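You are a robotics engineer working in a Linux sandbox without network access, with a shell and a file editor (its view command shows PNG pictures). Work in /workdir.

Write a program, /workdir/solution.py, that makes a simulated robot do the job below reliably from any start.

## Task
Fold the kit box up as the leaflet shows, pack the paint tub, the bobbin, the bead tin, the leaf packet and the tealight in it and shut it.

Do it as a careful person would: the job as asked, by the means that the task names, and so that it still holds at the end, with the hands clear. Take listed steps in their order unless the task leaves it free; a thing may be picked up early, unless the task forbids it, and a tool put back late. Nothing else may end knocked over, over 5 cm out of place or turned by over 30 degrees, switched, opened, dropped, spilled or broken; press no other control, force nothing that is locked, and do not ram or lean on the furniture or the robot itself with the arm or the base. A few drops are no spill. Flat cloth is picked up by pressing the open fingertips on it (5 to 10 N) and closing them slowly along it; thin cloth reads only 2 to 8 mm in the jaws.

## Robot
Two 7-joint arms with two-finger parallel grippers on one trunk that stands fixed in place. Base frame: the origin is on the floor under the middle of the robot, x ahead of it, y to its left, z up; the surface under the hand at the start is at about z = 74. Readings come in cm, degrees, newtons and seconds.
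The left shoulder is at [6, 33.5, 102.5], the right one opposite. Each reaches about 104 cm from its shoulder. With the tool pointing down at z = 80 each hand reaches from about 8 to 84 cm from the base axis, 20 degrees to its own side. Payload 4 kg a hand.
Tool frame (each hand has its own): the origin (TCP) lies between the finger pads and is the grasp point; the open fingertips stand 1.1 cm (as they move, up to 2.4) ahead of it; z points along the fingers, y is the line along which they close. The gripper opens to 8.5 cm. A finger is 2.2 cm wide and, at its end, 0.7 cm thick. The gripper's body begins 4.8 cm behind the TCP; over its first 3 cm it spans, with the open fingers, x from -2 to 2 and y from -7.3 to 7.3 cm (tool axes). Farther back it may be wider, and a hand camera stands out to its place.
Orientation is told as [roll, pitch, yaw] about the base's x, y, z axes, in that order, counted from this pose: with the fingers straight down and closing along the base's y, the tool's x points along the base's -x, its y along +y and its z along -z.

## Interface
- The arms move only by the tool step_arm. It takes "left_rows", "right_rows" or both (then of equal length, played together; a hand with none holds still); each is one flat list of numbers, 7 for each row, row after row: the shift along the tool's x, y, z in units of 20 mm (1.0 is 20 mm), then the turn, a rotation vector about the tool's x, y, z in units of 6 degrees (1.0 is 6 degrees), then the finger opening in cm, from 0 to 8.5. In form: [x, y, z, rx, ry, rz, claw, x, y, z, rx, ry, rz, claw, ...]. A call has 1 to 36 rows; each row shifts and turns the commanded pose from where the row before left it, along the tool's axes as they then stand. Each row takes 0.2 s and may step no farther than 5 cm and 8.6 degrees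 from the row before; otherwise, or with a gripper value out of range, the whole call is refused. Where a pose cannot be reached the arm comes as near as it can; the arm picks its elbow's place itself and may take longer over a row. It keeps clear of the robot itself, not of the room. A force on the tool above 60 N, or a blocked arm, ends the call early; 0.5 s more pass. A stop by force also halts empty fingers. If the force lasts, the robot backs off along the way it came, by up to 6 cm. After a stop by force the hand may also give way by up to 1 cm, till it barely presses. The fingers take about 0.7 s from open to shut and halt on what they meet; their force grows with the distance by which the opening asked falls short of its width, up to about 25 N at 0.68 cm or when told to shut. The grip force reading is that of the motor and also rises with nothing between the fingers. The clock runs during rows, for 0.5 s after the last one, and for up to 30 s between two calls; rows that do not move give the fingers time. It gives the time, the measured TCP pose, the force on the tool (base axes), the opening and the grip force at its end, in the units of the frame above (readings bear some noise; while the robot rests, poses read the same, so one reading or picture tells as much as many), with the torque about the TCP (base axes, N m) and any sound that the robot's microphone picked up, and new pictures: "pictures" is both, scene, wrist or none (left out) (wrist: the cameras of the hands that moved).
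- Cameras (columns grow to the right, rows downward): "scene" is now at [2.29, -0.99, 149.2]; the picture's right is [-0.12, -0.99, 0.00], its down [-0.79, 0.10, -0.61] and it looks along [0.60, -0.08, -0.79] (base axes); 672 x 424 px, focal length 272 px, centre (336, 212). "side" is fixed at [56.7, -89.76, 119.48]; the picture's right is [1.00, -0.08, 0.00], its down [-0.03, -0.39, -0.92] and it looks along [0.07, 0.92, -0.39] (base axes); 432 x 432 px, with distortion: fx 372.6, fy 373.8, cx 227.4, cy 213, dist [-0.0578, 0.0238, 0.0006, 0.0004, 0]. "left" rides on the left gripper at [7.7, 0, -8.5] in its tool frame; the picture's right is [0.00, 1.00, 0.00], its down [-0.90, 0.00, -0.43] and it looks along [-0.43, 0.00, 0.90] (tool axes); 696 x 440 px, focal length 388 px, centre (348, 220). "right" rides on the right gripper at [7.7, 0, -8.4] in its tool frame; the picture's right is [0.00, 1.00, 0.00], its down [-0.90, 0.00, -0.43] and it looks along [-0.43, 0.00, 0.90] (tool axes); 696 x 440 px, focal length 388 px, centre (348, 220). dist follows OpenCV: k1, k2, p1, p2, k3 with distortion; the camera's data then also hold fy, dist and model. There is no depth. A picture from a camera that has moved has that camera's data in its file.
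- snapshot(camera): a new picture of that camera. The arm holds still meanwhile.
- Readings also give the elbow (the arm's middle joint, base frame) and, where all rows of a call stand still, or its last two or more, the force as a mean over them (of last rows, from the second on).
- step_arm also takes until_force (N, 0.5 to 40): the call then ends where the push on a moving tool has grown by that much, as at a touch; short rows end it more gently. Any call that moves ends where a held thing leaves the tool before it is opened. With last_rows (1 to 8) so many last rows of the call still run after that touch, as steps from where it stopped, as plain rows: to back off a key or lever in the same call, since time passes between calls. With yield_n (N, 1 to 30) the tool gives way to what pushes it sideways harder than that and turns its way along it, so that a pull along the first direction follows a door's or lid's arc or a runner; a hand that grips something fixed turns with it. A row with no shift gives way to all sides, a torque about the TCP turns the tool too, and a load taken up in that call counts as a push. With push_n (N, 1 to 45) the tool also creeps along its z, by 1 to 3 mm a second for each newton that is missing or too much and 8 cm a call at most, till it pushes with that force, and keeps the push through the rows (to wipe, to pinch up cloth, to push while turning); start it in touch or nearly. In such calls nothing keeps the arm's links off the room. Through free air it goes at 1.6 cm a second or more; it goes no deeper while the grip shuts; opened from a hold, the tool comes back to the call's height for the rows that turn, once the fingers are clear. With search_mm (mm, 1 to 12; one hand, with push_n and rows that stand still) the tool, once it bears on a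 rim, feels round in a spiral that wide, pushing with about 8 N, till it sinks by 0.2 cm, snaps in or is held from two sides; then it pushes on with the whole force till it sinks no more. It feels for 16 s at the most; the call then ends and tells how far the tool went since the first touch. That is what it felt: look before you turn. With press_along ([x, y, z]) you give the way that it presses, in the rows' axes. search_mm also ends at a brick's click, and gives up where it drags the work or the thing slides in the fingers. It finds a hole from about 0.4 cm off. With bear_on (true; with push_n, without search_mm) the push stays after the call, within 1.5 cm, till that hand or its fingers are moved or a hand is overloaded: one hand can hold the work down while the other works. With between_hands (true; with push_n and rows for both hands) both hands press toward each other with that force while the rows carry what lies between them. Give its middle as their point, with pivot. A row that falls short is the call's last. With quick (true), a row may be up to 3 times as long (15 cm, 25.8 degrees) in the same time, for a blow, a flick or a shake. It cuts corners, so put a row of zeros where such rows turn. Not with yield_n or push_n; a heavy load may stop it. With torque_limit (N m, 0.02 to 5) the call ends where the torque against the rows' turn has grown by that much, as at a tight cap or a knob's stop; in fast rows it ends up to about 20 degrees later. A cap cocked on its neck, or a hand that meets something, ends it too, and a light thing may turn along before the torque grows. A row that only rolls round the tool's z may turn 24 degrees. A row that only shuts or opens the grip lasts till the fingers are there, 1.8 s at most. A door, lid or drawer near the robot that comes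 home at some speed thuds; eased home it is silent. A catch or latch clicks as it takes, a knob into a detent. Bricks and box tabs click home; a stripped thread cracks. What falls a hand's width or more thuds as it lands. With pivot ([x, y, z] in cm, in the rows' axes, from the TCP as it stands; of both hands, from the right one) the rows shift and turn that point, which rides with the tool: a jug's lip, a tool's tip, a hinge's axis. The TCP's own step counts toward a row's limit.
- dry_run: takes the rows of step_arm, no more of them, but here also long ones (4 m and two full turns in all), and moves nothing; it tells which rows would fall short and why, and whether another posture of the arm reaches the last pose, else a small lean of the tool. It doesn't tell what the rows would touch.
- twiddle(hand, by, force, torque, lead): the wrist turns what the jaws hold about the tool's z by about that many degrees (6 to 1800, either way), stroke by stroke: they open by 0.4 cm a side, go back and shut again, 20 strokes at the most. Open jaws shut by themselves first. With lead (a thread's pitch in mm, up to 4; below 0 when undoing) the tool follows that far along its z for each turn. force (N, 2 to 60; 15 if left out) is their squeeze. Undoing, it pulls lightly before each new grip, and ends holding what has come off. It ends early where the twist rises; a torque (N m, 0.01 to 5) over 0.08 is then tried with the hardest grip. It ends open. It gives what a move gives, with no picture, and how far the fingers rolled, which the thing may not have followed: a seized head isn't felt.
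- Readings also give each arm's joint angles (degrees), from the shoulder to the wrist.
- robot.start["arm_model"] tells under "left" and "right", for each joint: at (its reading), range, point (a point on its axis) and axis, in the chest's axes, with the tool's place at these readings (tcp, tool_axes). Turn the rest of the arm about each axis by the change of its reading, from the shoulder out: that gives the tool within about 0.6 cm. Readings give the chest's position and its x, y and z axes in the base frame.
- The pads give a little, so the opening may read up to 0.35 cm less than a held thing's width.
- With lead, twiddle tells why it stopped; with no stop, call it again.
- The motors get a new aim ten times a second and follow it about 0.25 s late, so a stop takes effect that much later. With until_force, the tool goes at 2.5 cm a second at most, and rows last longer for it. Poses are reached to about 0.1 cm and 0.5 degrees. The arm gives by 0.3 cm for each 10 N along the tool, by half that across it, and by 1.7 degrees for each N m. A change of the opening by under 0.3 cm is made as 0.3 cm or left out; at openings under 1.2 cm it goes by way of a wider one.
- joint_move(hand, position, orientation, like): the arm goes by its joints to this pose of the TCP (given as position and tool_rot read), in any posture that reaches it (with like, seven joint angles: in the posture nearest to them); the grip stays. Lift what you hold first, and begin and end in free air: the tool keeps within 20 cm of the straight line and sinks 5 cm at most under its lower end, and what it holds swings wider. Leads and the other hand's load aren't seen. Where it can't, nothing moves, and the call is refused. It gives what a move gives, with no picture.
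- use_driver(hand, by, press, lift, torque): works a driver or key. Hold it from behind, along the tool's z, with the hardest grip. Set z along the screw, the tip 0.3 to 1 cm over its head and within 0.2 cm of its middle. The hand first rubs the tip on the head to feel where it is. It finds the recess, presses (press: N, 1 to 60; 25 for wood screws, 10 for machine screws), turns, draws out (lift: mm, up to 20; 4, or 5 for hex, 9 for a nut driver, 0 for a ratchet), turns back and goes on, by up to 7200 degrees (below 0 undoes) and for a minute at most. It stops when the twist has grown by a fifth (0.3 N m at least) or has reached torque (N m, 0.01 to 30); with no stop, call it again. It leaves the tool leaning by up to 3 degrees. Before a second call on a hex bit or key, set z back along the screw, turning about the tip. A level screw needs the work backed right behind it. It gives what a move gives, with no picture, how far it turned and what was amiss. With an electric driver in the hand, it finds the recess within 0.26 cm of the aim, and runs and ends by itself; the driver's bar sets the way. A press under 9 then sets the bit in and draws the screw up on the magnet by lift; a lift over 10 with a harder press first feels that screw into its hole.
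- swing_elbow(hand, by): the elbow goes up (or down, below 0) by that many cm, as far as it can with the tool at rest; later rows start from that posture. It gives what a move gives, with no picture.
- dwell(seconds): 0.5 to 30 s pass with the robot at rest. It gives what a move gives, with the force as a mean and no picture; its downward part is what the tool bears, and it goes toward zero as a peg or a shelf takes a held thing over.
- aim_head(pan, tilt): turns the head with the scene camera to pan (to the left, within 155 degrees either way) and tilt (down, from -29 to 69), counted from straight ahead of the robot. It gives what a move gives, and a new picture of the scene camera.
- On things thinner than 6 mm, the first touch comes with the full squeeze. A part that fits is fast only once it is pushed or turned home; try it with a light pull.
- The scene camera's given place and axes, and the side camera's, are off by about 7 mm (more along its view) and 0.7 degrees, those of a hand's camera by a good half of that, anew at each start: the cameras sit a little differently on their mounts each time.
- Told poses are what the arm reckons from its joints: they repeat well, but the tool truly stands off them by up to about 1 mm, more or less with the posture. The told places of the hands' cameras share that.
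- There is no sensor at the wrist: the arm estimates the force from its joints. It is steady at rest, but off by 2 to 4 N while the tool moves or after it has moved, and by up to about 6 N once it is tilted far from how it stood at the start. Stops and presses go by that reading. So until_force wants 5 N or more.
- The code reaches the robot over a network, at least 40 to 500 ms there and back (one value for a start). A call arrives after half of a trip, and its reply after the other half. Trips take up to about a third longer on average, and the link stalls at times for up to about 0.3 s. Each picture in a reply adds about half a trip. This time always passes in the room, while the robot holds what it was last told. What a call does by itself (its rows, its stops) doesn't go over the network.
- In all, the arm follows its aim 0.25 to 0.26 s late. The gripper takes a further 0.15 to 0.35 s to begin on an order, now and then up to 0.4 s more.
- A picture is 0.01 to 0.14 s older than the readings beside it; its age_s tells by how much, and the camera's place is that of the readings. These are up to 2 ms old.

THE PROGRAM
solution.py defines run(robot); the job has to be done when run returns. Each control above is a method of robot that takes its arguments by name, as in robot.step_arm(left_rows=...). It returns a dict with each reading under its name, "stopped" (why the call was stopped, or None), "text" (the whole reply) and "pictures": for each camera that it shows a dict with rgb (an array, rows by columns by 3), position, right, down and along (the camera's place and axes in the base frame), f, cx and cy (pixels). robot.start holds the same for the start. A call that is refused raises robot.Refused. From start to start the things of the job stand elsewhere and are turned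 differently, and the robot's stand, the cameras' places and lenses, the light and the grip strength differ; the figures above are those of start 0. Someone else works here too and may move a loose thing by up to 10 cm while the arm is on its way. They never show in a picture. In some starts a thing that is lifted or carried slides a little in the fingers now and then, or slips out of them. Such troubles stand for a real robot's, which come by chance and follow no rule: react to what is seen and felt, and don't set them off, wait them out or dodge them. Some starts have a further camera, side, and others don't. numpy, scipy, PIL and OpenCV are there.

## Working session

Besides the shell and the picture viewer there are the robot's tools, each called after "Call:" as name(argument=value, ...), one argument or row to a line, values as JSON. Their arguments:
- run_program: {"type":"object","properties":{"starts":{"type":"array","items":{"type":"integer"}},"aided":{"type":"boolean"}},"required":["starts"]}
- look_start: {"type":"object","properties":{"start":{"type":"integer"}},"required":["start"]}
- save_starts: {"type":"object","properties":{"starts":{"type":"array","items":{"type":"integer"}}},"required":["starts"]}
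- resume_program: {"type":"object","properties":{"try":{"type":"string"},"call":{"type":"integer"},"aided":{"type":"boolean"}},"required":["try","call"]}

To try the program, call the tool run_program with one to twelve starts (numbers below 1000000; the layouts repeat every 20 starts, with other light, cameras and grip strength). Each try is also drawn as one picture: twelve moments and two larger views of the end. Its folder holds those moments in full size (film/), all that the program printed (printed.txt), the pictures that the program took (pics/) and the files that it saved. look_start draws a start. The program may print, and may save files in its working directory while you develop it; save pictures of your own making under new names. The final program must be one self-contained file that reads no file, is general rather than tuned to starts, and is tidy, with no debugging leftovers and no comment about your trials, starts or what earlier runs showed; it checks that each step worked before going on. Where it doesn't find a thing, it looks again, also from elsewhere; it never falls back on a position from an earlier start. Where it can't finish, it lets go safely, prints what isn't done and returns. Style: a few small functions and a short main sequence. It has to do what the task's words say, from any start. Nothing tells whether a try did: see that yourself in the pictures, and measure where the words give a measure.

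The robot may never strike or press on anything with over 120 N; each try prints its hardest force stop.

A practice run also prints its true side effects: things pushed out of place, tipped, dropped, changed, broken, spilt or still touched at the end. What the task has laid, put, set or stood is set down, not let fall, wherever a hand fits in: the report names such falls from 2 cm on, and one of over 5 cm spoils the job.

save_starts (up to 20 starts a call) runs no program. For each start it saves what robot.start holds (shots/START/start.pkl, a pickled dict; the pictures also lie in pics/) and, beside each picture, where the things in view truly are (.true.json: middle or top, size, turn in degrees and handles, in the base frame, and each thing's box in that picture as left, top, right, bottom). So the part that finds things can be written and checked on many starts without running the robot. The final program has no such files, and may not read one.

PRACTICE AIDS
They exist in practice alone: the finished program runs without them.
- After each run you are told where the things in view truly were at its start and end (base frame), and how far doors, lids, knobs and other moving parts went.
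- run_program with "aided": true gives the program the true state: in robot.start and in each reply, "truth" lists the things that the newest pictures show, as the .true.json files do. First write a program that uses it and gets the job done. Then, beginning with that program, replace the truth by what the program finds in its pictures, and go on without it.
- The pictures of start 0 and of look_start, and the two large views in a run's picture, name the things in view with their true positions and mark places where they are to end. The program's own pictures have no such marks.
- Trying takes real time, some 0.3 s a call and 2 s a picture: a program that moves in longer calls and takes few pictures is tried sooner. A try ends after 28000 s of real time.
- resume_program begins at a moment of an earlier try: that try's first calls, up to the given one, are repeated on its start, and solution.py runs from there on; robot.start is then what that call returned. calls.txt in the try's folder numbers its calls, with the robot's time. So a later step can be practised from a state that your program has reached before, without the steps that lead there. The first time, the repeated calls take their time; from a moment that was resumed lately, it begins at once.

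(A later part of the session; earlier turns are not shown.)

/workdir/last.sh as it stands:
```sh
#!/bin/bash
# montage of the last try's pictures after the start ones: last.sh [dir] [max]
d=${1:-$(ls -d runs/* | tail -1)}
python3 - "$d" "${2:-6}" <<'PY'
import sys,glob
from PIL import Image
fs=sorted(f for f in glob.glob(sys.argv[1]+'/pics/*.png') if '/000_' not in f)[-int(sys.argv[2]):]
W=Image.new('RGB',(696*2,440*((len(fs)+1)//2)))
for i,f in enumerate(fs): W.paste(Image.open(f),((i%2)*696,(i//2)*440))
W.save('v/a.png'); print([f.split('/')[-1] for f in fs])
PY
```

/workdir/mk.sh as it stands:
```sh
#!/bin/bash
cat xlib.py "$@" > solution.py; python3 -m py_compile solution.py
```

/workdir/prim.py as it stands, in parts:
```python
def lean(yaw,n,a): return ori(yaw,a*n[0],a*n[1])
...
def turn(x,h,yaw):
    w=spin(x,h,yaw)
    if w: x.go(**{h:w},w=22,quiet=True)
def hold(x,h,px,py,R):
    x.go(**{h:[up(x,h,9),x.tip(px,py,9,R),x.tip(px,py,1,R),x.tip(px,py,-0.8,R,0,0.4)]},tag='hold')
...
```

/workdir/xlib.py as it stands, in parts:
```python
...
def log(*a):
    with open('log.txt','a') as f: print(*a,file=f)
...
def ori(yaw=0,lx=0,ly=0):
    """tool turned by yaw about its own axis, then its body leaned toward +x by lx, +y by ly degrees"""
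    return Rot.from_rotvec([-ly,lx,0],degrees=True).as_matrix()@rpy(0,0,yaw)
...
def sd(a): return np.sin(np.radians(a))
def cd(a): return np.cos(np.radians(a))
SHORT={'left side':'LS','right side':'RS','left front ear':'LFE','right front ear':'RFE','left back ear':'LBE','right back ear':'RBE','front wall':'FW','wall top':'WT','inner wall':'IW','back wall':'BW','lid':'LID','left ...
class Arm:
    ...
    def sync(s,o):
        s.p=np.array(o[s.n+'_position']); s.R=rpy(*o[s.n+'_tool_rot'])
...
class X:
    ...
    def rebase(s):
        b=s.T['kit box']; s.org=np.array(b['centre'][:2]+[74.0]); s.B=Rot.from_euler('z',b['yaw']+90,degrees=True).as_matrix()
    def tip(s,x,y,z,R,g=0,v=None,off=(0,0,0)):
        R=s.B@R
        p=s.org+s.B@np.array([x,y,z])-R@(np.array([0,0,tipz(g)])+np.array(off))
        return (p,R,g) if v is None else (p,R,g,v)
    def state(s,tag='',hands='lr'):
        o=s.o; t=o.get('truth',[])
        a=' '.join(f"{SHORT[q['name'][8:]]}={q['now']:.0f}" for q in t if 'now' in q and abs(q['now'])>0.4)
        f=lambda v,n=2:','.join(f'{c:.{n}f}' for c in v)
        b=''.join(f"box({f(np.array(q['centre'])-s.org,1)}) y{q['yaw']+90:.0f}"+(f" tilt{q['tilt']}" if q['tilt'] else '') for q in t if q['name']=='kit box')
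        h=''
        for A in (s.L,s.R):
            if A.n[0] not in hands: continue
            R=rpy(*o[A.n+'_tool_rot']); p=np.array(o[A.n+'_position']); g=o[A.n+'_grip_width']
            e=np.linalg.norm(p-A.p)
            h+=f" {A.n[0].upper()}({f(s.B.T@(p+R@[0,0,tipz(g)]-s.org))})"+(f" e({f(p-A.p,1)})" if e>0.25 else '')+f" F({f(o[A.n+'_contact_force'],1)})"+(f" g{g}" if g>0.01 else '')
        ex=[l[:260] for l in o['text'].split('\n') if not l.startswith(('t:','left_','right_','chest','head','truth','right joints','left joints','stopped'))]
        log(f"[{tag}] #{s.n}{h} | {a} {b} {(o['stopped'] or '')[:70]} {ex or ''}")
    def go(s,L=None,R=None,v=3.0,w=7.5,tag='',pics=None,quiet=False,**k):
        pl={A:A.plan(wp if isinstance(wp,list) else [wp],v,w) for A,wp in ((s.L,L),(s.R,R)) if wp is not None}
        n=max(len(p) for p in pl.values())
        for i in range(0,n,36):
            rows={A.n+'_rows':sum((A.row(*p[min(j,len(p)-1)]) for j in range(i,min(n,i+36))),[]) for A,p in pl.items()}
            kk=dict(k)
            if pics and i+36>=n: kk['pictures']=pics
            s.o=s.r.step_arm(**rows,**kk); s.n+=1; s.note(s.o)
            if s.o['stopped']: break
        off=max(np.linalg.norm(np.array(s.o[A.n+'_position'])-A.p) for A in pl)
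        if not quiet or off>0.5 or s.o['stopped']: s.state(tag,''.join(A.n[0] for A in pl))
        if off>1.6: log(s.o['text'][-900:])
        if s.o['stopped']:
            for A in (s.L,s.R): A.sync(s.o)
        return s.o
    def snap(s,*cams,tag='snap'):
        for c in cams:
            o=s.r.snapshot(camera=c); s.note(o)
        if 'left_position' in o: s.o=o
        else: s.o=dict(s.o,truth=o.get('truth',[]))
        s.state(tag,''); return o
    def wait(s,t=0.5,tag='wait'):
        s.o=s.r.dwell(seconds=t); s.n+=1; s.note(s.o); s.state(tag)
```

View /workdir/start0/pics/000_scene.png

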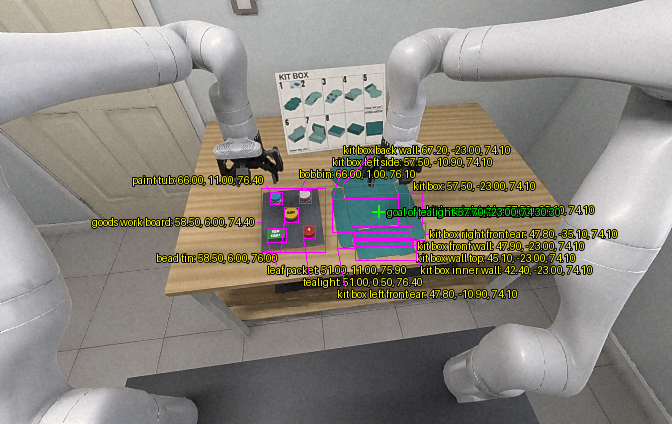

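```bash
cd /workdir; ls v shots/9 shots/9/pics runs/011_start9 runs/011_start9/pics runs/011_start9/film; cat runs/011_start9/log.txt | head -60; cat shots/9/pics/000_scene.true.json | head -c 5000
```

```text
runs/011_start9:
calls.txt
film
film.png
log.txt
pics
printed.txt
solution.py

runs/011_start9/film:
00_0s.png
01_10s.png
02_17s.png
03_34s.png
04_40s.png
05_58s.png
06_63s.png
07_78s.png
08_84s.png
09_97s.png
10_104s.png
11_110s.png

runs/011_start9/pics:
000_left.json
000_left.png
000_right.json
000_right.png
000_scene.json
000_scene.png
000_side.json
000_side.png
001_left.json
001_left.png
001_right.json
001_right.png
001_scene.json
001_scene.png
045_left.json
045_left.png
045_right.json
045_right.png
045_scene.json
045_scene.png
046_side.json
046_side.png

shots/9:
pics
start.pkl

shots/9/pics:
000_left.json
000_left.png
000_left.true.json
000_right.json
000_right.png
000_right.true.json
000_scene.json
000_scene.png
000_scene.true.json
000_side.json
000_side.png
000_side.true.json

v:
a.png
o010.png
o012.png
o013.png
scenes0.png
scenes1.png
[hold] #2 L(0.08,4.01,0.13) e(0.1,0.0,0.9) F(-3.4,3.3,14.6) |  box(0.1,-0.1,0.1) y0  
[table] #3 R(-0.07,-13.35,0.26) e(-0.1,-0.0,0.4) F(-1.4,-1.9,8.5) g4.04 |  box(0.0,0.0,0.1) y0  
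z0 0.01
[lift] #4 R(0.04,-10.90,3.78) e(0.0,-0.4,0.0) F(2.5,-8.5,1.5) g4.12 | RS=46 box(0.0,0.0,0.1) y0  
[let go] #5 R(-0.03,-14.04,3.97) F(0.8,0.0,-1.2) g4.0 | RS=19 box(0.0,0.0,0.1) y0  
[fold] #7 R(0.06,-7.60,2.30) e(0.1,-0.1,0.3) F(-0.5,-4.6,5.2) | RS=136 RBE=-3 RFE=-3 box(0.1,0.1,0.1) y0  
[release] #8 R(-0.00,-14.69,6.53) F(0.2,0.8,-1.0) | RS=72 RBE=-1 RFE=-1 box(0.1,0.1,0.1) y0  
[hold] #10 R(0.04,-3.52,0.31) e(0.0,-0.0,1.1) F(-4.6,-4.4,22.4) | RS=68 RBE=-1 RFE=-1 box(0.0,0.1,0.1) y0  
[table] #11 L(-0.09,13.25,0.11) F(-0.7,0.2,6.0) g4.0 | RS=67 RBE=-1 RFE=-1 box(0.0,0.0,0.1) y0  
z0 -0.13
[lift] #12 L(-0.02,11.04,3.51) e(-0.0,0.6,-0.1) F(-1.8,8.6,3.7) g4.16 | LS=44 RS=67 RBE=-1 RFE=-1 box(0.0,0.0,0.1) y0  
[let go] #13 L(-0.11,13.97,4.00) F(-0.9,-0.6,-0.1) g4.0 | LS=18 RS=67 RBE=-1 RFE=-1 box(0.0,0.0,0.1) y0  
[fold] #15 L(0.08,7.50,2.28) e(0.1,0.0,0.3) F(-0.8,2.8,4.8) | LS=136 RS=67 LBE=-2 LFE=-2 RBE=-1 RFE=-1 box(0.1,0.0,0.1) y0  
[release] #16 L(-0.04,14.72,6.59) F(1.7,-1.0,-1.6) | RS=67 LS=72 RBE=-1 RFE=-1 LFE=-1 LBE=-1 box(0.1,0.0,0.1) y0  
[ear] #18 L(-4.64,6.43,2.56) F(-1.1,-0.6,0.1) | LFE=138 RS=67 LS=70 RBE=-1 RFE=-1 box(0.0,0.0,0.1) y0  
[release] #19 L(-9.95,8.97,8.12) F(-0.6,-1.3,-1.1) | RS=67 LFE=72 RBE=-1 RFE=-1 LS=68 box(0.0,0.0,0.1) y0  
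[ear] #21 L(4.54,6.46,2.57) F(1.1,-1.1,-0.5) | LBE=139 RS=67 LS=69 RBE=-1 RFE=-1 LFE=72 box(0.0,0.0,0.1) y0  
[release] #22 L(9.90,8.89,8.00) F(-0.7,-1.0,-0.5) | RS=67 LBE=74 RBE=-1 RFE=-1 LS=67 box(0.0,0.0,0.1) y0  
[hold] #24 L(0.07,3.47,0.13) e(0.1,-0.0,0.9) F(-1.5,3.5,13.9) | LS=67 LBE=74 LFE=71 RS=67 RBE=-1 RFE=-1 box(0.1,-0.1,0.1) y0  
[ear] #26 R(-4.60,-6.37,2.61) F(-0.2,0.9,-0.4) | RFE=140 LS=67 RS=70 LBE=74 LFE=71 box(0.0,0.0,0.1) y0  
[release] #27 R(-9.98,-8.85,8.16) F(0.6,-0.7,-1.9) | LS=67 RFE=72 LBE=74 LFE=71 RS=68 box(0.0,0.0,0.1) y0  
[ear] #29 R(4.54,-6.42,2.58) F(2.5,-0.8,-1.3) | RBE=139 LS=67 RS=69 LBE=74 LFE=71 RFE=72 box(0.0,0.0,0.1) y0  
[release] #30 R(9.89,-8.97,8.09) F(1.1,-0.5,0.0) | LS=67 RBE=72 LBE=74 LFE=71 RS=67 box(0.0,0.0,0.1) y0  
[] #31 L(-0.15,3.59,19.93) F(0.4,-0.7,-1.0) R(9.91,-8.93,20.04) F(1.5,-0.5,0.2) | RBE=71 LFE=71 LBE=74 LS=67 RS=67 RFE=72 box(-0.1,0.0,0.2) y0  
[snap] #31 | RBE=71 LFE=71 LBE=74 LS=67 RS=67 RFE=72 box(-0.1,0.0,0.2) y0  
{"time_s": 0.0, "things": [{"name": "kit box", "centre": [52.5, -18.0, 74.1], "size": [19.3, 14.3, 0.3], "yaw": -90.0, "tilt": 0, "foot_top_z": [74.0, 74.3], "box": [339, 184, 419, 233]}, {"name": "paint tub", "centre": [61.0, 16.0, 76.4], "size": [3.6, 3.6, 3.0], "yaw": -90.0, "tilt": 0, "foot_top_z": [74.9, 77.9], "box": [241, 177, 256, 194]}, {"name": "kit box inside", "top": [52.7, -18.0, 74.3], "size": [16.6, 10.6], "yaw": -90.0}, {"name": "bobbin", "centre": [61.0, 6.0, 76.1], "size": [4.0, 4.0, 2.4], "yaw": -90.0, "tilt": 0, "foot_top_z": [74.9, 77.3], "box": [278, 176, 294, 193]}, {"name": "bead tin", "centre": [53.5, 11.0, 76.0], "size": [4.6, 4.6, 2.2], "yaw": -90.0, "tilt": 0, "foot_top_z": [74.9, 77.1], "box": [257, 199, 276, 218]}, {"name": "leaf packet", "centre": [46.0, 16.0, 75.9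], "size": [5.6, 3.6, 2.0], "yaw": -90.0, "tilt": 0, "foot_top_z": [74.9, 76.9], "box": [233, 226, 259, 244]}, {"name": "tealight", "centre": [46.0, 5.5, 76.4], "size": [3.8, 3.8, 3.0], "yaw": -90.0, "tilt": 0, "foot_top_z": [74.9, 77.9], "box": [281, 223, 297, 240]}, {"name": "kit box right side", "centre": [52.5, -30.1, 74.1], "moves": "turns", "axis": [-1.0, 0.0, 0.0], "pivot": [52.5, -27.7, 74.1], "now": 0.0, "shut_open": [90.0, 0.0], "box": [407, 183, 437, 226]}, {"name": "kit box right front ear", "centre": [42.8, -30.1, 74.1], "handles": [[40.5, -29.7, 74.1]], "moves": "turns", "axis": [0.0, 1.0, 0.0], "pivot": [45.7, -30.2, 74.1], "now": -0.0, "shut_open": [90.0, 0.0], "box": [419, 224, 440, 246]}, {"name": "goods work board", "centre": [53.5, 11.0, 74.4], "size": [20.0, 24.0, 0.9], "yaw": -90.0, "tilt": 0, "foot_top_z": [74.0, 74.9], "box": [225, 174, 308, 256]}, {"name": "kit box front wall", "centre": [42.9, -18.0, 74.1], "moves": "turns", "axis": [0.0, 1.0, 0.0], "pivot": [45.4, -18.0, 74.1], "now": -0.0, "shut_open": [90.0, 0.0], "box": [344, 227, 424, 251]}, {"name": "kit box wall top", "centre": [40.1, -18.0, 74.1], "moves": "turns", "axis": [0.0, 1.0, 0.0], "pivot": [40.5, -18.0, 74.1], "now": -0.0, "shut_open": [90.0, 0.0], "box": [348, 244, 423, 252]}, {"name": "kit box inner wall", "centre": [37.4, -18.0, 74.1], "handles": [[35.8, -18.0, 74.1]], "moves": "turns", "axis": [0.0, 1.0, 0.0], "pivot": [39.8, -18.0, 74.1], "now": -0.0, "shut_open": [90.0, 0.0], "box": [348, 246, 426, 270]}, {"name": "kit box right back ear", "centre": [62.1, -30.1, 74.1], "handles": [[64.2, -29.7, 74.1]], "moves": "turns", "axis": [0.0, -1.0, 0.0], "pivot": [59.4, -30.2, 74.1], "now": 0.0, "shut_open": [90.0, 0.0], "box": [404, 169, 423, 185]}, {"name": "kit box back wall",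 "centre": [62.2, -18.0, 74.1], "moves": "turns", "axis": [0.0, -1.0, 0.0], "pivot": [59.7, -18.0, 74.1], "now": -0.0, "shut_open": [90.0, 0.0], "box": [337, 170, 406, 189]}, {"name": "kit box left side", "centre": [52.5, -5.9, 74.1], "moves": "turns", "axis": [1.0, 0.0, 0.0], "pivot": [52.5, -8.3, 74.1], "now": 0.0, "shut_open": [90.0, 0.0], "box": [321, 189, 344, 234]}]}
```

```bash
cd /workdir; ./last.sh runs/011_start9 4; ls runs; ls runs/002*/pics runs/003*/pics; cat runs/013*/log.txt | cut -c1-260 | head -30
```

```text
['045_left.png', '045_right.png', '045_scene.png', '046_side.png']
002_start12
003_start9
004_start9
005_start9
006_start9
007_start9
008_start9
009_start9
010_start9
011_start9
012_start9
013_start9
runs/002_start12/pics:
000_left.json
000_left.png
000_right.json
000_right.png
000_scene.json
000_scene.png
000_side.json
000_side.png
002_right.json
002_right.png
002_scene.json
002_scene.png
003_right.json
003_right.png
003_scene.json
003_scene.png
004_right.json
004_right.png
005_right.json
005_right.png
006_right.json
006_right.png
008_right.json
008_right.png
009_right.json
009_right.png
010_right.json
010_right.png
012_right.json
012_right.png
013_right.json
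013_right.png

runs/003_start9/pics:
000_left.json
000_left.png
000_right.json
000_right.png
000_scene.json
000_scene.png
000_side.json
000_side.png
029_side.json
029_side.png
[hold] #4 R(3.64,-2.94,0.42) e(0.1,0.1,1.2) F(-5.7,-1.8,22.5) | RBE=71 RS=67 RFE=72 LBE=74 LS=67 LFE=71 box(0.1,0.0,0.1) y0  
[table] #5 L(-16.22,0.99,0.21) e(-0.0,-0.0,0.3) F(-0.6,-0.2,5.8) g4.0 | RBE=71 RS=67 LFE=71 RFE=72 LBE=74 box(0.0,0.0,0.1) y0  
z0 -0.03
[lift] #6 L(-13.17,0.97,6.00) F(-0.9,-0.1,-1.0) g4.0 | RBE=71 RS=67 LFE=71 RFE=72 LBE=74 box(0.1,0.0,0.1) y0  
[let go] #7 L(-16.96,1.02,6.16) F(-1.1,-1.2,-0.3) g4.0 | RBE=71 RS=67 RFE=72 LBE=74 LFE=71 box(0.1,0.0,0.1) y0  
[] #8 L(-19.76,0.94,4.91) e(-0.5,-0.1,4.5) F(-0.8,-1.8,0.5) | RBE=71 RS=67 RFE=72 LBE=74 LS=67 box(0.1,0.0,0.1) y0  ["left hand out of reach, approached as far as the arm can: row 4 (row 4: the arm would meet the robot's body; short by 0.6 cm and 3.0 degrees)"
1.06]
left_tool_rot: [27.2, -0.1, -89.6]
left_contact_force: [-0.8, -1.8, 0.5]
left_ft_torque: [0.28, 0.0, -0.01]
left_grip_width: 0.0
left_finger_force: 22.8
left_joint angles: [94.4, 48.6, 29.8, 92.0, 7.3, 36.3, -171.1]
left_elbow: [4.2, 1.32, 130.0]
left hand out of reach, approached as far as the arm can: row 4 (row 4: the arm would meet the robot's body; short by 0.6 cm and 3.0 degrees)
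right_position: [56.83, -22.06, 76.58]
right_tool_rot: [-25.6, -6.7, -178.4]
right_contact_force: [-1.3, -1.3, 20.8]
right_ft_torque: [0.07, 0.08, 0.37]
right_grip_width: 0.0
right_finger_force: 22.5
right_joint angles: [5.7, 53.5, 14.4, 85.6, -43.1, 60.1, 32.3]
right_elbow: [39.81, -30.2, 127.39]
left joints allow a turn about the tool's z of: [360.0, 0.0]
chest position: [-0.05, -0.01, 102.46]
chest axes: [[1.0, 0.0, 0.0005], [0.0, 1.0, -0.0001], [-0.0005, 0.0001, 1.0]]
head pan, tilt: [-6.3, 55.5]
[up60] #9 L(-12.52,1.06,11.62) e(-0.2,0.1,4.1) F(-1.5,-1.7,0.4) | RBE=71 RS=67 RFE=72 LBE=74 LFE=71 box(0.1,0.0,0.1) y0  
t: 142.5
left_position: [39.18, -17.05, 87.78]
```

View /workdir/v/a.png

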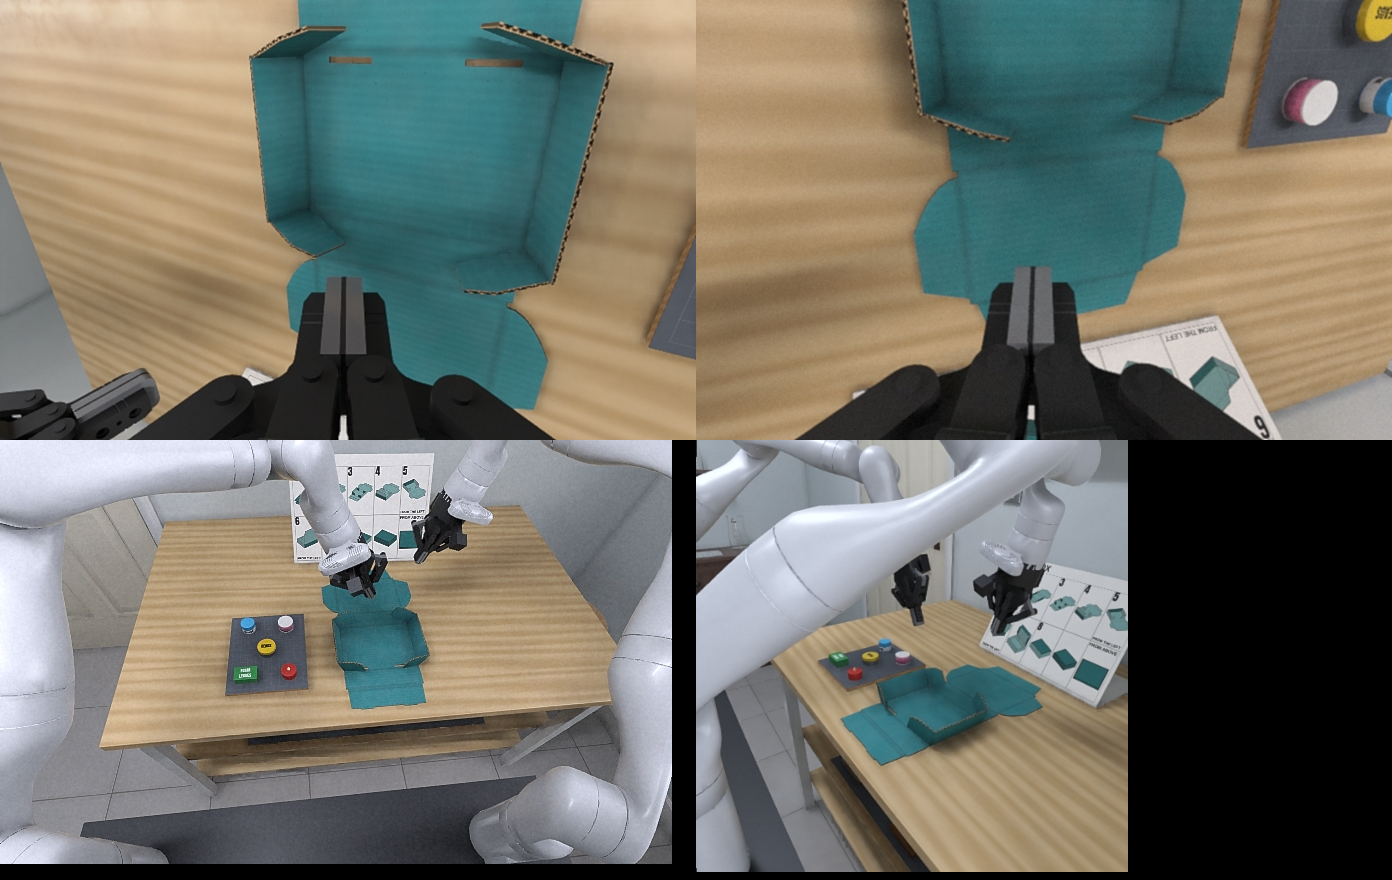

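```bash
cd /workdir; python3 - <<'E'
s=open('xlib.py').read()
s=s.replace("        if off>1.6: log(s.o['text'][-900:])\n","        if 'out of reach' in s.o['text']:\n            if quiet: s.state(tag,''.join(A.n[0] for A in pl))\n            raise SystemExit('unreachable '+tag)\n")
s=s.replace("ex=[l[:260] for l","ex=[l[:200] for l")
s=s.replace("""a=' '.join(f"{SHORT[q['name'][8:]]}={q['now']:.0f}" for q in t if 'now' in q and abs(q['now'])>0.4)""",
"""d={SHORT[q['name'][8:]]:q['now'] for q in t if 'now' in q}; old=s.__dict__.setdefault('ang',{})
        ch=[k for k in SHORT.values() if k in d and abs(d[k]-old.get(k,0))>0.9]
        a=' '.join(f"{k}={d[k]:.0f}" for k in ch); old.update({k:d[k] for k in ch})""")
open('xlib.py','w').write(s)
E
cat > e9.py <<'E'
def run(robot):
    x=X(robot); T=x.tip; x.rebase()
    x.go(R=T(2,-10,20,ori(0,0,-20)),L=T(-10,10,20,ori()),quiet=True)
    turn(x,'R',-180); turn(x,'L',270)
    hold(x,'R',0.5,-4.5,ori(-180,8,-25)); x.rebase()
    g=4; R=lean(270,(-1,0),7); off=(0,-np.sign(R[0,1])*g/2,0)
    P=lambda r,z,v=None:x.tip(-7.15-r,2,z,R,g,v,off); Lp=10.25
    o=x.go(L=[P(Lp+1,9),P(Lp+1,0.6),P(Lp+1,-0.35,0.3)],tag='table',pics='both')
    z0=o['left_position'][2]-P(0,0)[0][2]; log('z0',round(z0,2))
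    x.go(L=P(Lp+1,z0),tag='z0')
    for d in (-0.3,0,0.2,0.4,0.6,0.8):
        x.go(L=[P(Lp-d,z0-0.05)]*2,v=0.3,tag=f'd{d}')
    x.snap('left')
    for a in (1,2,4,8,12,20,30,40):
        x.go(L=[P((Lp-0.8)*cd(a),z0-0.05+(Lp-0.25)*sd(a))],v=0.3,tag=f'a{a}')
    x.snap('left','side')
E
./mk.sh prim.py e9.py
```

```text
(no output)
```

Call:
resume_program(
  try="011_start9",
  call=31,
  aided=true,
)

```text
start 9: the program ran to its end; ended at 150 s after 23 calls; force stops 0; side effects: kit box is still touched; picture: runs/014_start9/film.png
truly, at the start (base frame, cm): kit box middle [52.5, -18.0, 74.1], turned -90.0 degrees; paint tub middle [61.0, 16.0, 76.4], turned -90.0 degrees; kit box inside top [52.7, -18.0, 74.3], turned -90.0 degrees; bobbin middle [61.0, 6.0, 76.1], turned -90.0 degrees; bead tin middle [53.5, 11.0, 76.0], turned -90.0 degrees; leaf packet middle [46.0, 16.0, 75.9], turned -90.0 degrees; tealight middle [46.0, 5.5, 76.4], turned -90.0 degrees; kit box right side middle [52.5, -30.1, 74.1], turned to 0.0 degrees (shut 90.0, open 0.0); kit box right front ear middle [42.8, -30.1, 74.1], turned to -0.0 degrees (shut 90.0, open 0.0); goods work board middle [53.5, 11.0, 74.4], turned -90.0 degrees; kit box front wall middle [42.9, -18.0, 74.1], turned to -0.0 degrees (shut 90.0, open 0.0); kit box wall top middle [40.1, -18.0, 74.1], turned to -0.0 degrees (shut 90.0, open 0.0); kit box inner wall middle [37.4, -18.0, 74.1], turned to -0.0 degrees (shut 90.0, open 0.0); kit box right back ear middle [62.1, -30.1, 74.1], turned to 0.0 degrees (shut 90.0, open 0.0); kit box back wall middle [62.2, -18.0, 74.1], turned to -0.0 degrees (shut 90.0, open 0.0); kit box left side middle [52.5, -5.9, 74.1], turned to 0.0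 degrees (shut 90.0, open 0.0)
truly, at the end (base frame, cm): kit box middle [52.8, -18.1, 74.1], turned -90.0 degrees; paint tub middle [61.0, 16.0, 76.4], turned -90.0 degrees; kit box inside top [53.0, -18.1, 74.3], turned -90.0 degrees; bobbin middle [61.0, 6.0, 76.1], turned -90.0 degrees; bead tin middle [53.5, 11.0, 76.0], turned -90.0 degrees; leaf packet middle [46.0, 16.0, 75.9], turned -90.0 degrees; tealight middle [46.0, 5.5, 76.4], turned -90.0 degrees; kit box right side middle [52.8, -28.9, 76.3], turned to 60.9 degrees (shut 90.0, open 0.0); kit box right back ear middle [60.5, -26.6, 77.6], turned to 71.4 degrees (shut 90.0, open 0.0); kit box wall top middle [40.4, -18.0, 74.2], turned to -0.0 degrees (shut 90.0, open 0.0); kit box right front ear middle [45.1, -26.5, 77.6], turned to 71.7 degrees (shut 90.0, open 0.0); kit box inner wall middle [37.7, -18.0, 74.2], turned to -0.0 degrees (shut 90.0, open 0.0); kit box left front ear middle [45.1, -10.0, 77.5], turned to 71.4 degrees (shut 90.0, open 0.0); kit box front wall middle [43.2, -18.1, 74.2], turned to 0.0 degrees (shut 90.0, open 0.0); kit box back wall middle [62.5, -18.1, 74.1], turned to 0.0 degrees (shut 90.0, open 0.0); kit box left back ear middle [60.4, -9.9, 77.4], turned to 74.1 degrees (shut 90.0, open 0.0)
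truly, parts that move: kit box right side turns from 90 (shut) to 0 (open) degrees: 0 at the start, 0 to 67.3 on the way, 60.9 at the end; kit box right front ear turns from 90 (shut) to 0 (open) degrees: -0 at the start, -0 to 71.7 on the way, 71.7 at the end; kit box front wall turns from 90 (shut) to 0 (open) degrees: -0 at the start, -0 to -0 on the way, 0 at the end; kit box wall top turns from 90 (shut) to 0 (open) degrees: -0 at the start, -0 to -0 on the way, -0 at the end; kit box inner wall turns from 90 (shut) to 0 (open) degrees: -0 at the start, -0 to -0 on the way, -0 at the end; kit box right back ear turns from 90 (shut) to 0 (open) degrees: 0 at the start, 0 to 71.4 on the way, 71.4 at the end; kit box back wall turns from 90 (shut) to 0 (open) degrees: -0 at the start, -0 to -0 on the way, 0 at the end; kit box left side turns from 90 (shut) to 0 (open) degrees: 0 at the start, 0 to 66.7 on the way, 66.7 at the end
```

```bash
cd /workdir; cat $(ls -d runs/*|tail -1)/log.txt | cut -c1-220; ./last.sh "" 4
```

```text
[hold] #4 R(0.64,-4.41,0.42) e(0.1,0.1,1.2) F(-4.8,-1.1,23.6) | LS=67 RS=61 LFE=71 RFE=72 LBE=74 RBE=71 box(0.1,0.0,0.1) y0  
[table] #5 L(-16.44,1.99,0.23) e(-0.0,-0.0,0.3) F(-1.3,0.0,6.4) g4.04 |  box(0.0,0.0,0.1) y0  
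z0 -0.02
[z0] #6 L(-16.38,1.99,0.31) F(0.2,-1.6,1.0) g4.0 |  box(0.0,0.0,0.1) y0  
[d-0.3] #7 L(-15.77,1.99,0.29) F(-1.4,-2.1,0.9) g4.0 |  box(0.0,0.0,0.1) y0  
[d0] #8 L(-15.43,2.01,0.34) F(-2.0,-2.0,1.6) g4.0 |  box(0.0,0.0,0.1) y0  
[d0.2] #9 L(-15.36,1.97,0.39) e(-0.1,-0.0,0.2) F(-3.4,-0.9,3.5) g4.04 |  box(0.0,0.0,0.1) y0  
[d0.4] #10 L(-15.18,1.96,0.47) e(-0.2,-0.0,0.3) F(-3.9,0.3,3.8) g4.04 |  box(0.0,0.0,0.1) y0  
[d0.6] #11 L(-14.92,1.92,0.49) e(-0.1,-0.1,0.3) F(-3.2,-0.7,3.2) g4.04 |  box(0.0,0.0,0.1) y0  
[d0.8] #12 L(-14.76,1.92,0.49) e(-0.1,-0.1,0.3) F(-3.1,-1.1,3.6) g4.04 |  box(0.0,0.0,0.1) y0  
[snap] #12 |  box(0.0,0.0,0.1) y0  
[a1] #13 L(-14.60,2.05,0.52) F(-1.3,-1.4,0.4) g4.0 |  box(0.0,0.0,0.1) y0  
[a2] #14 L(-14.64,2.04,0.64) F(-0.5,-1.5,-0.5) g4.0 |  box(0.0,0.0,0.1) y0  
[a4] #15 L(-14.64,1.96,0.96) F(0.1,-0.6,-0.6) g4.0 |  box(0.0,0.0,0.1) y0  
[a8] #16 L(-14.55,1.94,1.71) F(-0.5,-1.4,-1.0) g4.0 |  box(0.0,0.0,0.1) y0  
[a12] #17 L(-14.37,1.99,2.39) F(-0.8,-1.5,-0.7) g4.0 |  box(0.0,0.0,0.1) y0  
[a20] #18 L(-14.03,1.95,3.73) F(-0.7,-1.0,-0.6) g4.0 |  box(0.0,0.0,0.1) y0  
[a30] #19 L(-13.34,2.04,5.35) F(-0.6,-0.7,0.2) g4.0 |  box(0.0,0.0,0.1) y0  
[a40] #20 L(-12.33,2.08,6.80) F(-2.2,-1.0,0.8) g4.0 |  box(0.0,0.0,0.1) y0  
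[snap] #20 |  box(0.0,0.0,0.1) y0  
['053_scene.png', '062_left.png', '072_left.png', '073_side.png']
```

```bash
cd /workdir; python3 - <<'E'
from PIL import Image
a=Image.open('runs/014_start9/pics/053_left.png'); b=Image.open('runs/014_start9/pics/062_left.png')
W=Image.new('RGB',(1392,880)); W.paste(a,(0,0)); W.paste(b,(696,0))
W.paste(a.crop((330,200,562,346)).resize((696,440),Image.LANCZOS),(0,440)); W.paste(b.crop((330,200,562,346)).resize((696,440),Image.LANCZOS),(696,440)); W.save('v/a.png')
E
```

```text
(no output)
```

View /workdir/v/a.png

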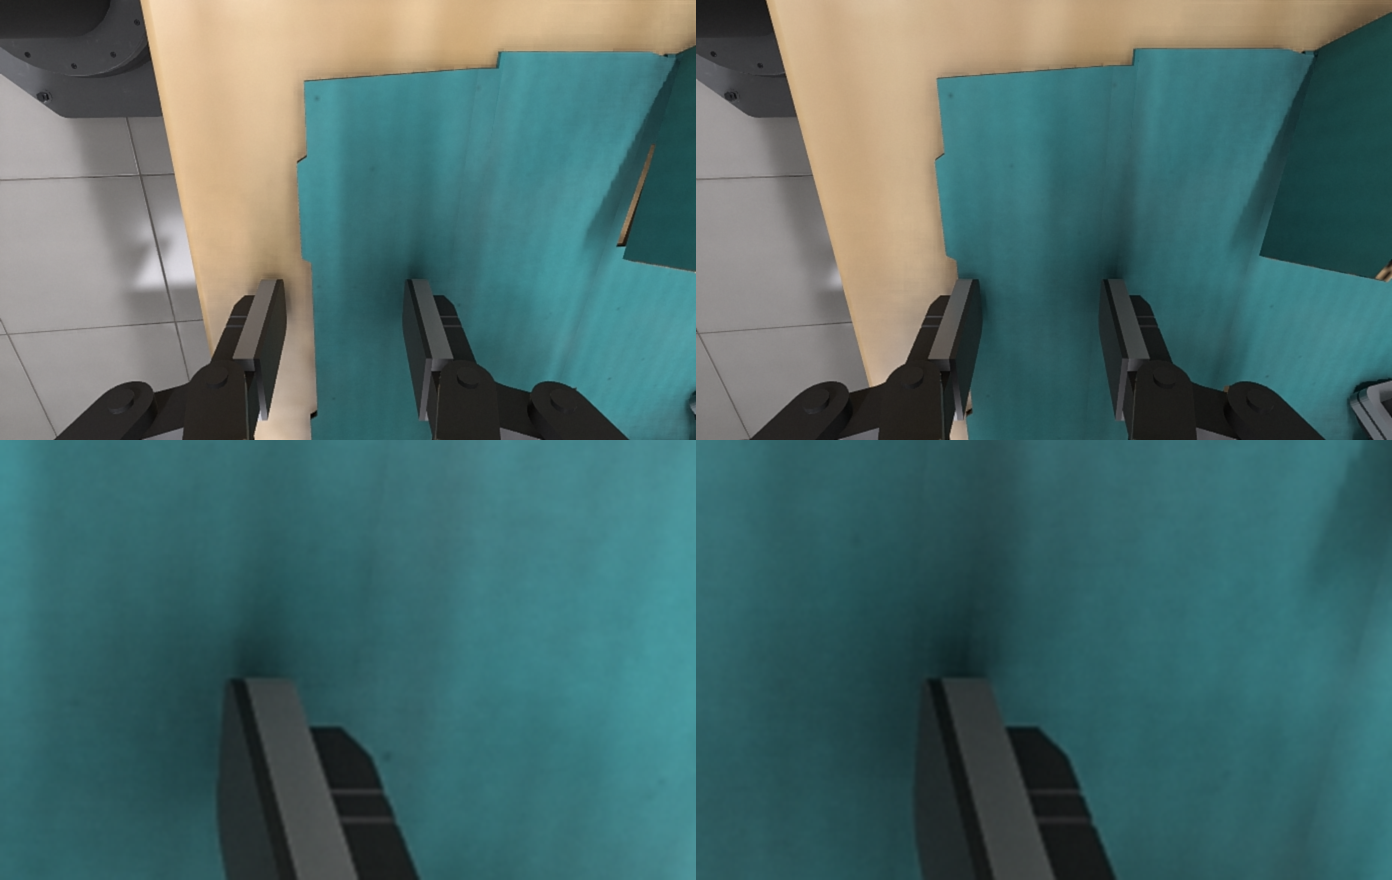

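```bash
cd /workdir; cat > e9.py <<'E'
def probe(x,name,R,g,off,press,y=2):
    P=lambda r,z,v=None:x.tip(-7.15-r,y,z,R,g,v,off); Lp=10.25; x.rebase()
    o=x.go(L=[P(Lp+1,3),P(Lp+1,3),P(Lp+1,0.6),P(Lp+1,-0.35,0.3)],quiet=True)
    z0=o['left_position'][2]-P(0,0)[0][2]; s=f'{name} z0={z0:.2f} Fz={o["left_contact_force"][2]}: '
    for d in (-0.3,0,0.2,0.4,0.6,0.8):
        o=x.go(L=[P(Lp-d,z0-press)]*2,v=0.3,quiet=True); q=np.array(o['left_position'])-P(Lp,z0)[0]; F=o['left_contact_force']
        s+=f'[{q[0]:.2f} {q[2]:.2f} F{F[0]:.0f},{F[2]:.0f}] '
    log(s)
    x.go(L=[P((Lp-0.8)*cd(a),z0-0.05+(Lp-0.25)*sd(a)) for a in (0,2,5,8)],v=0.3,tag='up8')
    x.go(L=[P(Lp+1,1.5),P(Lp+1,4)],quiet=True)
def run(robot):
    x=X(robot); T=x.tip; x.rebase()
    x.go(R=T(2,-10,20,ori(0,0,-20)),L=T(-10,10,20,ori()),quiet=True)
    turn(x,'R',-180); turn(x,'L',270)
    hold(x,'R',0.5,-4,ori(-180,8,-25)); x.rebase()
    x.go(L=T(-18,2,10,ori(270)),quiet=True)
    for tilt,g,press in ((3,7,0.05),(3,7,0.3),(7,4,0.4)):
        R=lean(270,(-1,0),tilt); probe(x,f'open t{tilt} p{press}',R,g,(0,-np.sign(R[0,1])*g/2,0),press)
    for tilt,press in ((0,0.05),(-5,0.2)):
        R=lean(270,(-1,0),tilt); probe(x,f'closed-y t{tilt} p{press}',R,0,(0,np.sign(R[0,1])*0.7,0),press)
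    x.go(L=T(-18,2,12,ori(270)),quiet=True); turn(x,'L',360)
    for tilt,press in ((0,0.05),(-5,0.2)):
        R=lean(0,(-1,0),tilt); probe(x,f'closed-x t{tilt} p{press}',R,0,(np.sign(R[0,0])*1.1,0,0),press,0)
E
./mk.sh prim.py e9.py
```

```text
(no output)
```

Call:
resume_program(
  try="011_start9",
  call=31,
  aided=true,
)

```text
start 9: the program crashed; ended at 198 s after 52 calls; force stops 0; side effects: kit box is still touched; picture: runs/015_start9/film.png
truly, at the start (base frame, cm): kit box middle [52.5, -18.0, 74.1], turned -90.0 degrees; paint tub middle [61.0, 16.0, 76.4], turned -90.0 degrees; kit box inside top [52.7, -18.0, 74.3], turned -90.0 degrees; bobbin middle [61.0, 6.0, 76.1], turned -90.0 degrees; bead tin middle [53.5, 11.0, 76.0], turned -90.0 degrees; leaf packet middle [46.0, 16.0, 75.9], turned -90.0 degrees; tealight middle [46.0, 5.5, 76.4], turned -90.0 degrees; kit box right side middle [52.5, -30.1, 74.1], turned to 0.0 degrees (shut 90.0, open 0.0); kit box right front ear middle [42.8, -30.1, 74.1], turned to -0.0 degrees (shut 90.0, open 0.0); goods work board middle [53.5, 11.0, 74.4], turned -90.0 degrees; kit box front wall middle [42.9, -18.0, 74.1], turned to -0.0 degrees (shut 90.0, open 0.0); kit box wall top middle [40.1, -18.0, 74.1], turned to -0.0 degrees (shut 90.0, open 0.0); kit box inner wall middle [37.4, -18.0, 74.1], turned to -0.0 degrees (shut 90.0, open 0.0); kit box right back ear middle [62.1, -30.1, 74.1], turned to 0.0 degrees (shut 90.0, open 0.0); kit box back wall middle [62.2, -18.0, 74.1], turned to -0.0 degrees (shut 90.0, open 0.0); kit box left side middle [52.5, -5.9, 74.1], turned to 0.0 degrees (shut 90.0, open 0.0)
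truly, at the end (base frame, cm): kit box middle [55.3, -18.5, 74.1], turned -93.0 degrees; paint tub middle [61.0, 16.0, 76.4], turned -90.0 degrees; kit box inside top [55.4, -18.5, 74.3], turned -93.0 degrees; bobbin middle [61.0, 6.0, 76.1], turned -90.0 degrees; bead tin middle [53.5, 11.0, 76.0], turned -90.0 degrees; leaf packet middle [46.0, 16.0, 75.9], turned -90.0 degrees; tealight middle [46.0, 5.5, 76.4], turned -90.0 degrees; kit box right side middle [54.6, -29.2, 76.4], turned to 63.3 degrees (shut 90.0, open 0.0); kit box right front ear middle [47.0, -26.3, 77.6], turned to 71.6 degrees (shut 90.0, open 0.0); kit box right back ear middle [62.5, -27.3, 77.5], turned to 71.2 degrees (shut 90.0, open 0.0); kit box front wall middle [45.6, -17.9, 74.2], turned to 0.0 degrees (shut 90.0, open 0.0); kit box back wall middle [64.9, -19.0, 74.1], turned to 0.0 degrees (shut 90.0, open 0.0); kit box wall top middle [42.9, -17.8, 74.2], turned to 1.0 degrees (shut 90.0, open 0.0); kit box left front ear middle [48.0, -10.0, 77.5], turned to 71.3 degrees (shut 90.0, open 0.0); kit box inner wall middle [40.1, -17.6, 74.3], turned to 1.2 degrees (shut 90.0, open 0.0); kit box left side middle [55.9, -7.9, 76.4], turned to 66.7 degrees (shut 90.0, open 0.0)
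truly, parts that move: kit box right side turns from 90 (shut) to 0 (open) degrees: 0 at the start, 0 to 67.3 on the way, 63.3 at the end; kit box right front ear turns from 90 (shut) to 0 (open) degrees: -0 at the start, -0 to 71.7 on the way, 71.6 at the end; kit box front wall turns from 90 (shut) to 0 (open) degrees: -0 at the start, -0 to 6.4 on the way, 0 at the end; kit box wall top turns from 90 (shut) to 0 (open) degrees: -0 at the start, -0 to 3.5 on the way, 1 at the end; kit box inner wall turns from 90 (shut) to 0 (open) degrees: -0 at the start, -0 to 3.1 on the way, 1.2 at the end; kit box right back ear turns from 90 (shut) to 0 (open) degrees: 0 at the start, 0 to 71.4 on the way, 71.2 at the end; kit box back wall turns from 90 (shut) to 0 (open) degrees: -0 at the start, -0 to -0 on the way, 0 at the end; kit box left side turns from 90 (shut) to 0 (open) degrees: 0 at the start, 0 to 66.7 on the way, 66.7 at the end
unreachable
```

```bash
cd /workdir; cat $(ls -d runs/*|tail -1)/log.txt | cut -c1-260
```

```text
[hold] #4 R(0.57,-3.97,0.40) e(0.1,0.0,1.2) F(-6.7,-1.6,23.7) | LS=67 RS=64 LFE=71 RFE=72 LBE=74 RBE=71 box(0.1,0.0,0.1) y0  
open t3 p0.05 z0=-0.08 Fz=4.9: [-0.35 0.01 F-2,2] [-0.01 0.02 F-3,2] [0.04 0.00 F-4,1] [0.15 -0.04 F-6,1] [0.19 -0.05 F-7,2] [0.34 -0.06 F-9,2] 
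[up8] #13 L(-13.39,1.99,1.50) e(-0.4,-0.0,-0.0) F(-7.3,0.4,-0.9) g7.16 | FW=4 WT=4 IW=3 box(0.3,0.0,0.1) y0  
[] #21 L(-13.78,1.92,0.08) e(-0.6,-0.1,0.2) F(-11.6,1.8,5.9) g7.2 | FW=-0 WT=1 IW=1 box(0.0,0.0,0.1) y0  
open t3 p0.3 z0=-0.08 Fz=3.9: [-0.43 -0.02 F-2,3] [-0.17 -0.04 F-3,4] [0.05 -0.03 F-3,4] [0.09 -0.05 F-5,4] [0.15 -0.10 F-9,5] [0.15 -0.09 F-12,6] 
[up8] #22 L(-13.71,1.96,0.18) e(-0.7,-0.0,-1.3) F(-1.2,-2.2,-0.5) g6.96 |  box(0.3,0.0,0.1) y-1 stopped in row 4 (left hand): the held thing left the tool; the comman 
[] #28 L(-15.38,1.79,0.21) e(-0.3,-0.2,0.3) F(-7.0,-0.2,8.0) g4.2 |  box(0.0,0.0,0.1) y-1  
[] #29 L(-15.24,1.81,0.21) e(-0.4,-0.2,0.3) F(-7.5,-0.1,6.7) g4.2 |  box(0.1,-0.1,0.1) y-1  
[] #30 L(-15.08,1.81,0.21) e(-0.4,-0.2,0.3) F(-7.5,-0.3,7.0) g4.2 |  box(0.2,-0.1,0.1) y-1  
open t7 p0.4 z0=-0.01 Fz=6.8: [-0.56 -0.03 F-5,9] [-0.25 -0.05 F-6,9] [-0.06 -0.05 F-5,8] [0.05 -0.05 F-7,8] [0.20 -0.05 F-8,7] [0.36 -0.05 F-8,7] 
[up8] #31 L(-14.59,2.03,1.53) F(-2.4,-1.1,-1.2) g4.08 | FW=6 WT=3 IW=3 box(0.7,-0.1,0.1) y-2  
closed-y t0 p0.05 z0=-0.10 Fz=5.4: [-0.32 0.00 F-4,3] [-0.05 0.02 F-3,3] [0.06 0.03 F-6,3] [0.10 0.03 F-7,4] [0.35 0.02 F-7,5] [0.52 0.01 F-8,5] 
[up8] #40 L(-17.26,1.98,1.24) F(-2.1,-1.1,-0.7) |  box(0.7,-0.2,0.1) y-2  
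closed-y t-5 p0.2 z0=-0.14 Fz=4.7: [-0.41 0.00 F-2,4] [-0.06 0.02 F-2,3] [-0.03 0.02 F-4,4] [0.01 0.01 F-5,4] [0.26 0.01 F-6,4] [0.41 0.02 F-6,4] 
[up8] #49 L(-17.35,2.00,1.10) F(-2.0,-0.2,-1.8) | FW=5 box(0.6,-0.1,0.1) y-3  
[] #52 L(-18.06,2.03,11.94) F(-1.0,0.9,1.3) | FW=0 WT=1 IW=1 box(0.6,-0.1,0.1) y-3  ['left hand out of reach, approached as far as the arm can: row 6 (row 6: joint 7 at its end (1 is at the shoulder); short by 0.0 cm and 15.0 degrees)']
```

```bash
cd /workdir
cat > e9.py <<'E'
def run(robot):
    x=X(robot); T=x.tip; x.rebase()
    x.go(R=T(2,-10,20,ori(0,0,-20)),L=T(-10,10,20,ori()),quiet=True)
    turn(x,'R',-180); turn(x,'L',270)
    R=ori(-180,5,-22)
    x.go(R=[T(0.5,-3.5,9,R),T(0.5,-3.5,0.6,R)],tag='over')
    x.go(R=[T(0.5,-3.5,0.3,R)]*4,push_n=22,bear_on=True,press_along=list(R.T@[0,0,-1.]),tag='bear'); x.R.sync(x.o)
    x.wait(1); x.rebase()
    R=ori(270); off=(0,np.sign(R[0,1])*0.7,0); Lp=10.25
    P=lambda r,z,v=None:x.tip(-7.15-r,2,z,R,0,v,off)
    x.go(L=[P(Lp+1,9),P(Lp+1,0.8)],tag='above')
    o=x.go(L=P(Lp+1,-0.5,0.2),until_force=5,tag='touch'); x.wait()
    z0=x.o['left_position'][2]-P(0,0)[0][2]; log('z0',z0)
    o=x.go(L=[P(Lp+1,z0),P(Lp-1.5,z0,0.2)],until_force=8,tag='edge'); x.wait()
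    r0=Lp-(x.o['left_position'][0]-P(Lp,0)[0][0]); log('r0',r0)
    for aa in ((0,1,2,3,4,6,8),range(10,21,2),range(22,41,2)):
        x.go(L=[P((r0-0.5)*cd(a),z0+(Lp-0.25)*sd(a)) for a in aa],v=0.4,tag=f'a{aa[-1]}')
    x.go(L=[P(Lp,5),P(Lp+1,4)],v=1,tag='off'); x.wait()
E
./mk.sh prim.py e9.py
```

```text
(no output)
```

Call:
resume_program(
  try="011_start9",
  call=31,
  aided=true,
)

```text
start 9: the program ran to its end; ended at 148 s after 16 calls; force stops 0; side effects: kit box is still touched; picture: runs/016_start9/film.png
truly, at the start (base frame, cm): kit box middle [52.5, -18.0, 74.1], turned -90.0 degrees; paint tub middle [61.0, 16.0, 76.4], turned -90.0 degrees; kit box inside top [52.7, -18.0, 74.3], turned -90.0 degrees; bobbin middle [61.0, 6.0, 76.1], turned -90.0 degrees; bead tin middle [53.5, 11.0, 76.0], turned -90.0 degrees; leaf packet middle [46.0, 16.0, 75.9], turned -90.0 degrees; tealight middle [46.0, 5.5, 76.4], turned -90.0 degrees; kit box right side middle [52.5, -30.1, 74.1], turned to 0.0 degrees (shut 90.0, open 0.0); kit box right front ear middle [42.8, -30.1, 74.1], turned to -0.0 degrees (shut 90.0, open 0.0); goods work board middle [53.5, 11.0, 74.4], turned -90.0 degrees; kit box front wall middle [42.9, -18.0, 74.1], turned to -0.0 degrees (shut 90.0, open 0.0); kit box wall top middle [40.1, -18.0, 74.1], turned to -0.0 degrees (shut 90.0, open 0.0); kit box inner wall middle [37.4, -18.0, 74.1], turned to -0.0 degrees (shut 90.0, open 0.0); kit box right back ear middle [62.1, -30.1, 74.1], turned to 0.0 degrees (shut 90.0, open 0.0); kit box back wall middle [62.2, -18.0, 74.1], turned to -0.0 degrees (shut 90.0, open 0.0); kit box left side middle [52.5, -5.9, 74.1], turned to 0.0 degrees (shut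 90.0, open 0.0)
truly, at the end (base frame, cm): kit box middle [53.1, -18.1, 74.1], turned -90.0 degrees; paint tub middle [61.0, 16.0, 76.4], turned -90.0 degrees; kit box inside top [53.2, -18.1, 74.3], turned -90.0 degrees; bobbin middle [61.0, 6.0, 76.1], turned -90.0 degrees; bead tin middle [53.5, 11.0, 76.0], turned -90.0 degrees; leaf packet middle [46.0, 16.0, 75.9], turned -90.0 degrees; tealight middle [46.0, 5.5, 76.4], turned -90.0 degrees; kit box right side middle [53.0, -28.7, 76.4], turned to 67.3 degrees (shut 90.0, open 0.0); kit box inner wall middle [37.9, -18.0, 74.2], turned to 0.1 degrees (shut 90.0, open 0.0); kit box right back ear middle [60.7, -26.3, 77.4], turned to 71.4 degrees (shut 90.0, open 0.0); kit box right front ear middle [45.3, -26.1, 77.5], turned to 71.7 degrees (shut 90.0, open 0.0); kit box wall top middle [40.6, -18.0, 74.2], turned to -0.2 degrees (shut 90.0, open 0.0); kit box back wall middle [62.7, -18.1, 74.1], turned to 0.0 degrees (shut 90.0, open 0.0); kit box front wall middle [43.4, -18.1, 74.2], turned to 0.1 degrees (shut 90.0, open 0.0); kit box left front ear middle [45.3, -10.0, 77.5], turned to 71.4 degrees (shut 90.0, open 0.0); kit box left back ear middle [60.7, -9.9, 77.4], turned to 74.1 degrees (shut 90.0, open 0.0)
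truly, parts that move: kit box right side turns from 90 (shut) to 0 (open) degrees: 0 at the start, 0 to 67.3 on the way, 67.3 at the end; kit box right front ear turns from 90 (shut) to 0 (open) degrees: -0 at the start, -0 to 71.7 on the way, 71.7 at the end; kit box front wall turns from 90 (shut) to 0 (open) degrees: -0 at the start, -0 to 4.5 on the way, 0.1 at the end; kit box wall top turns from 90 (shut) to 0 (open) degrees: -0 at the start, -0.2 to 3 on the way, -0.2 at the end; kit box inner wall turns from 90 (shut) to 0 (open) degrees: -0 at the start, -0 to 2.6 on the way, 0.1 at the end; kit box right back ear turns from 90 (shut) to 0 (open) degrees: 0 at the start, 0 to 71.4 on the way, 71.4 at the end; kit box back wall turns from 90 (shut) to 0 (open) degrees: -0 at the start, -0 to -0 on the way, 0 at the end; kit box left side turns from 90 (shut) to 0 (open) degrees: 0 at the start, 0 to 66.7 on the way, 66.7 at the end
```

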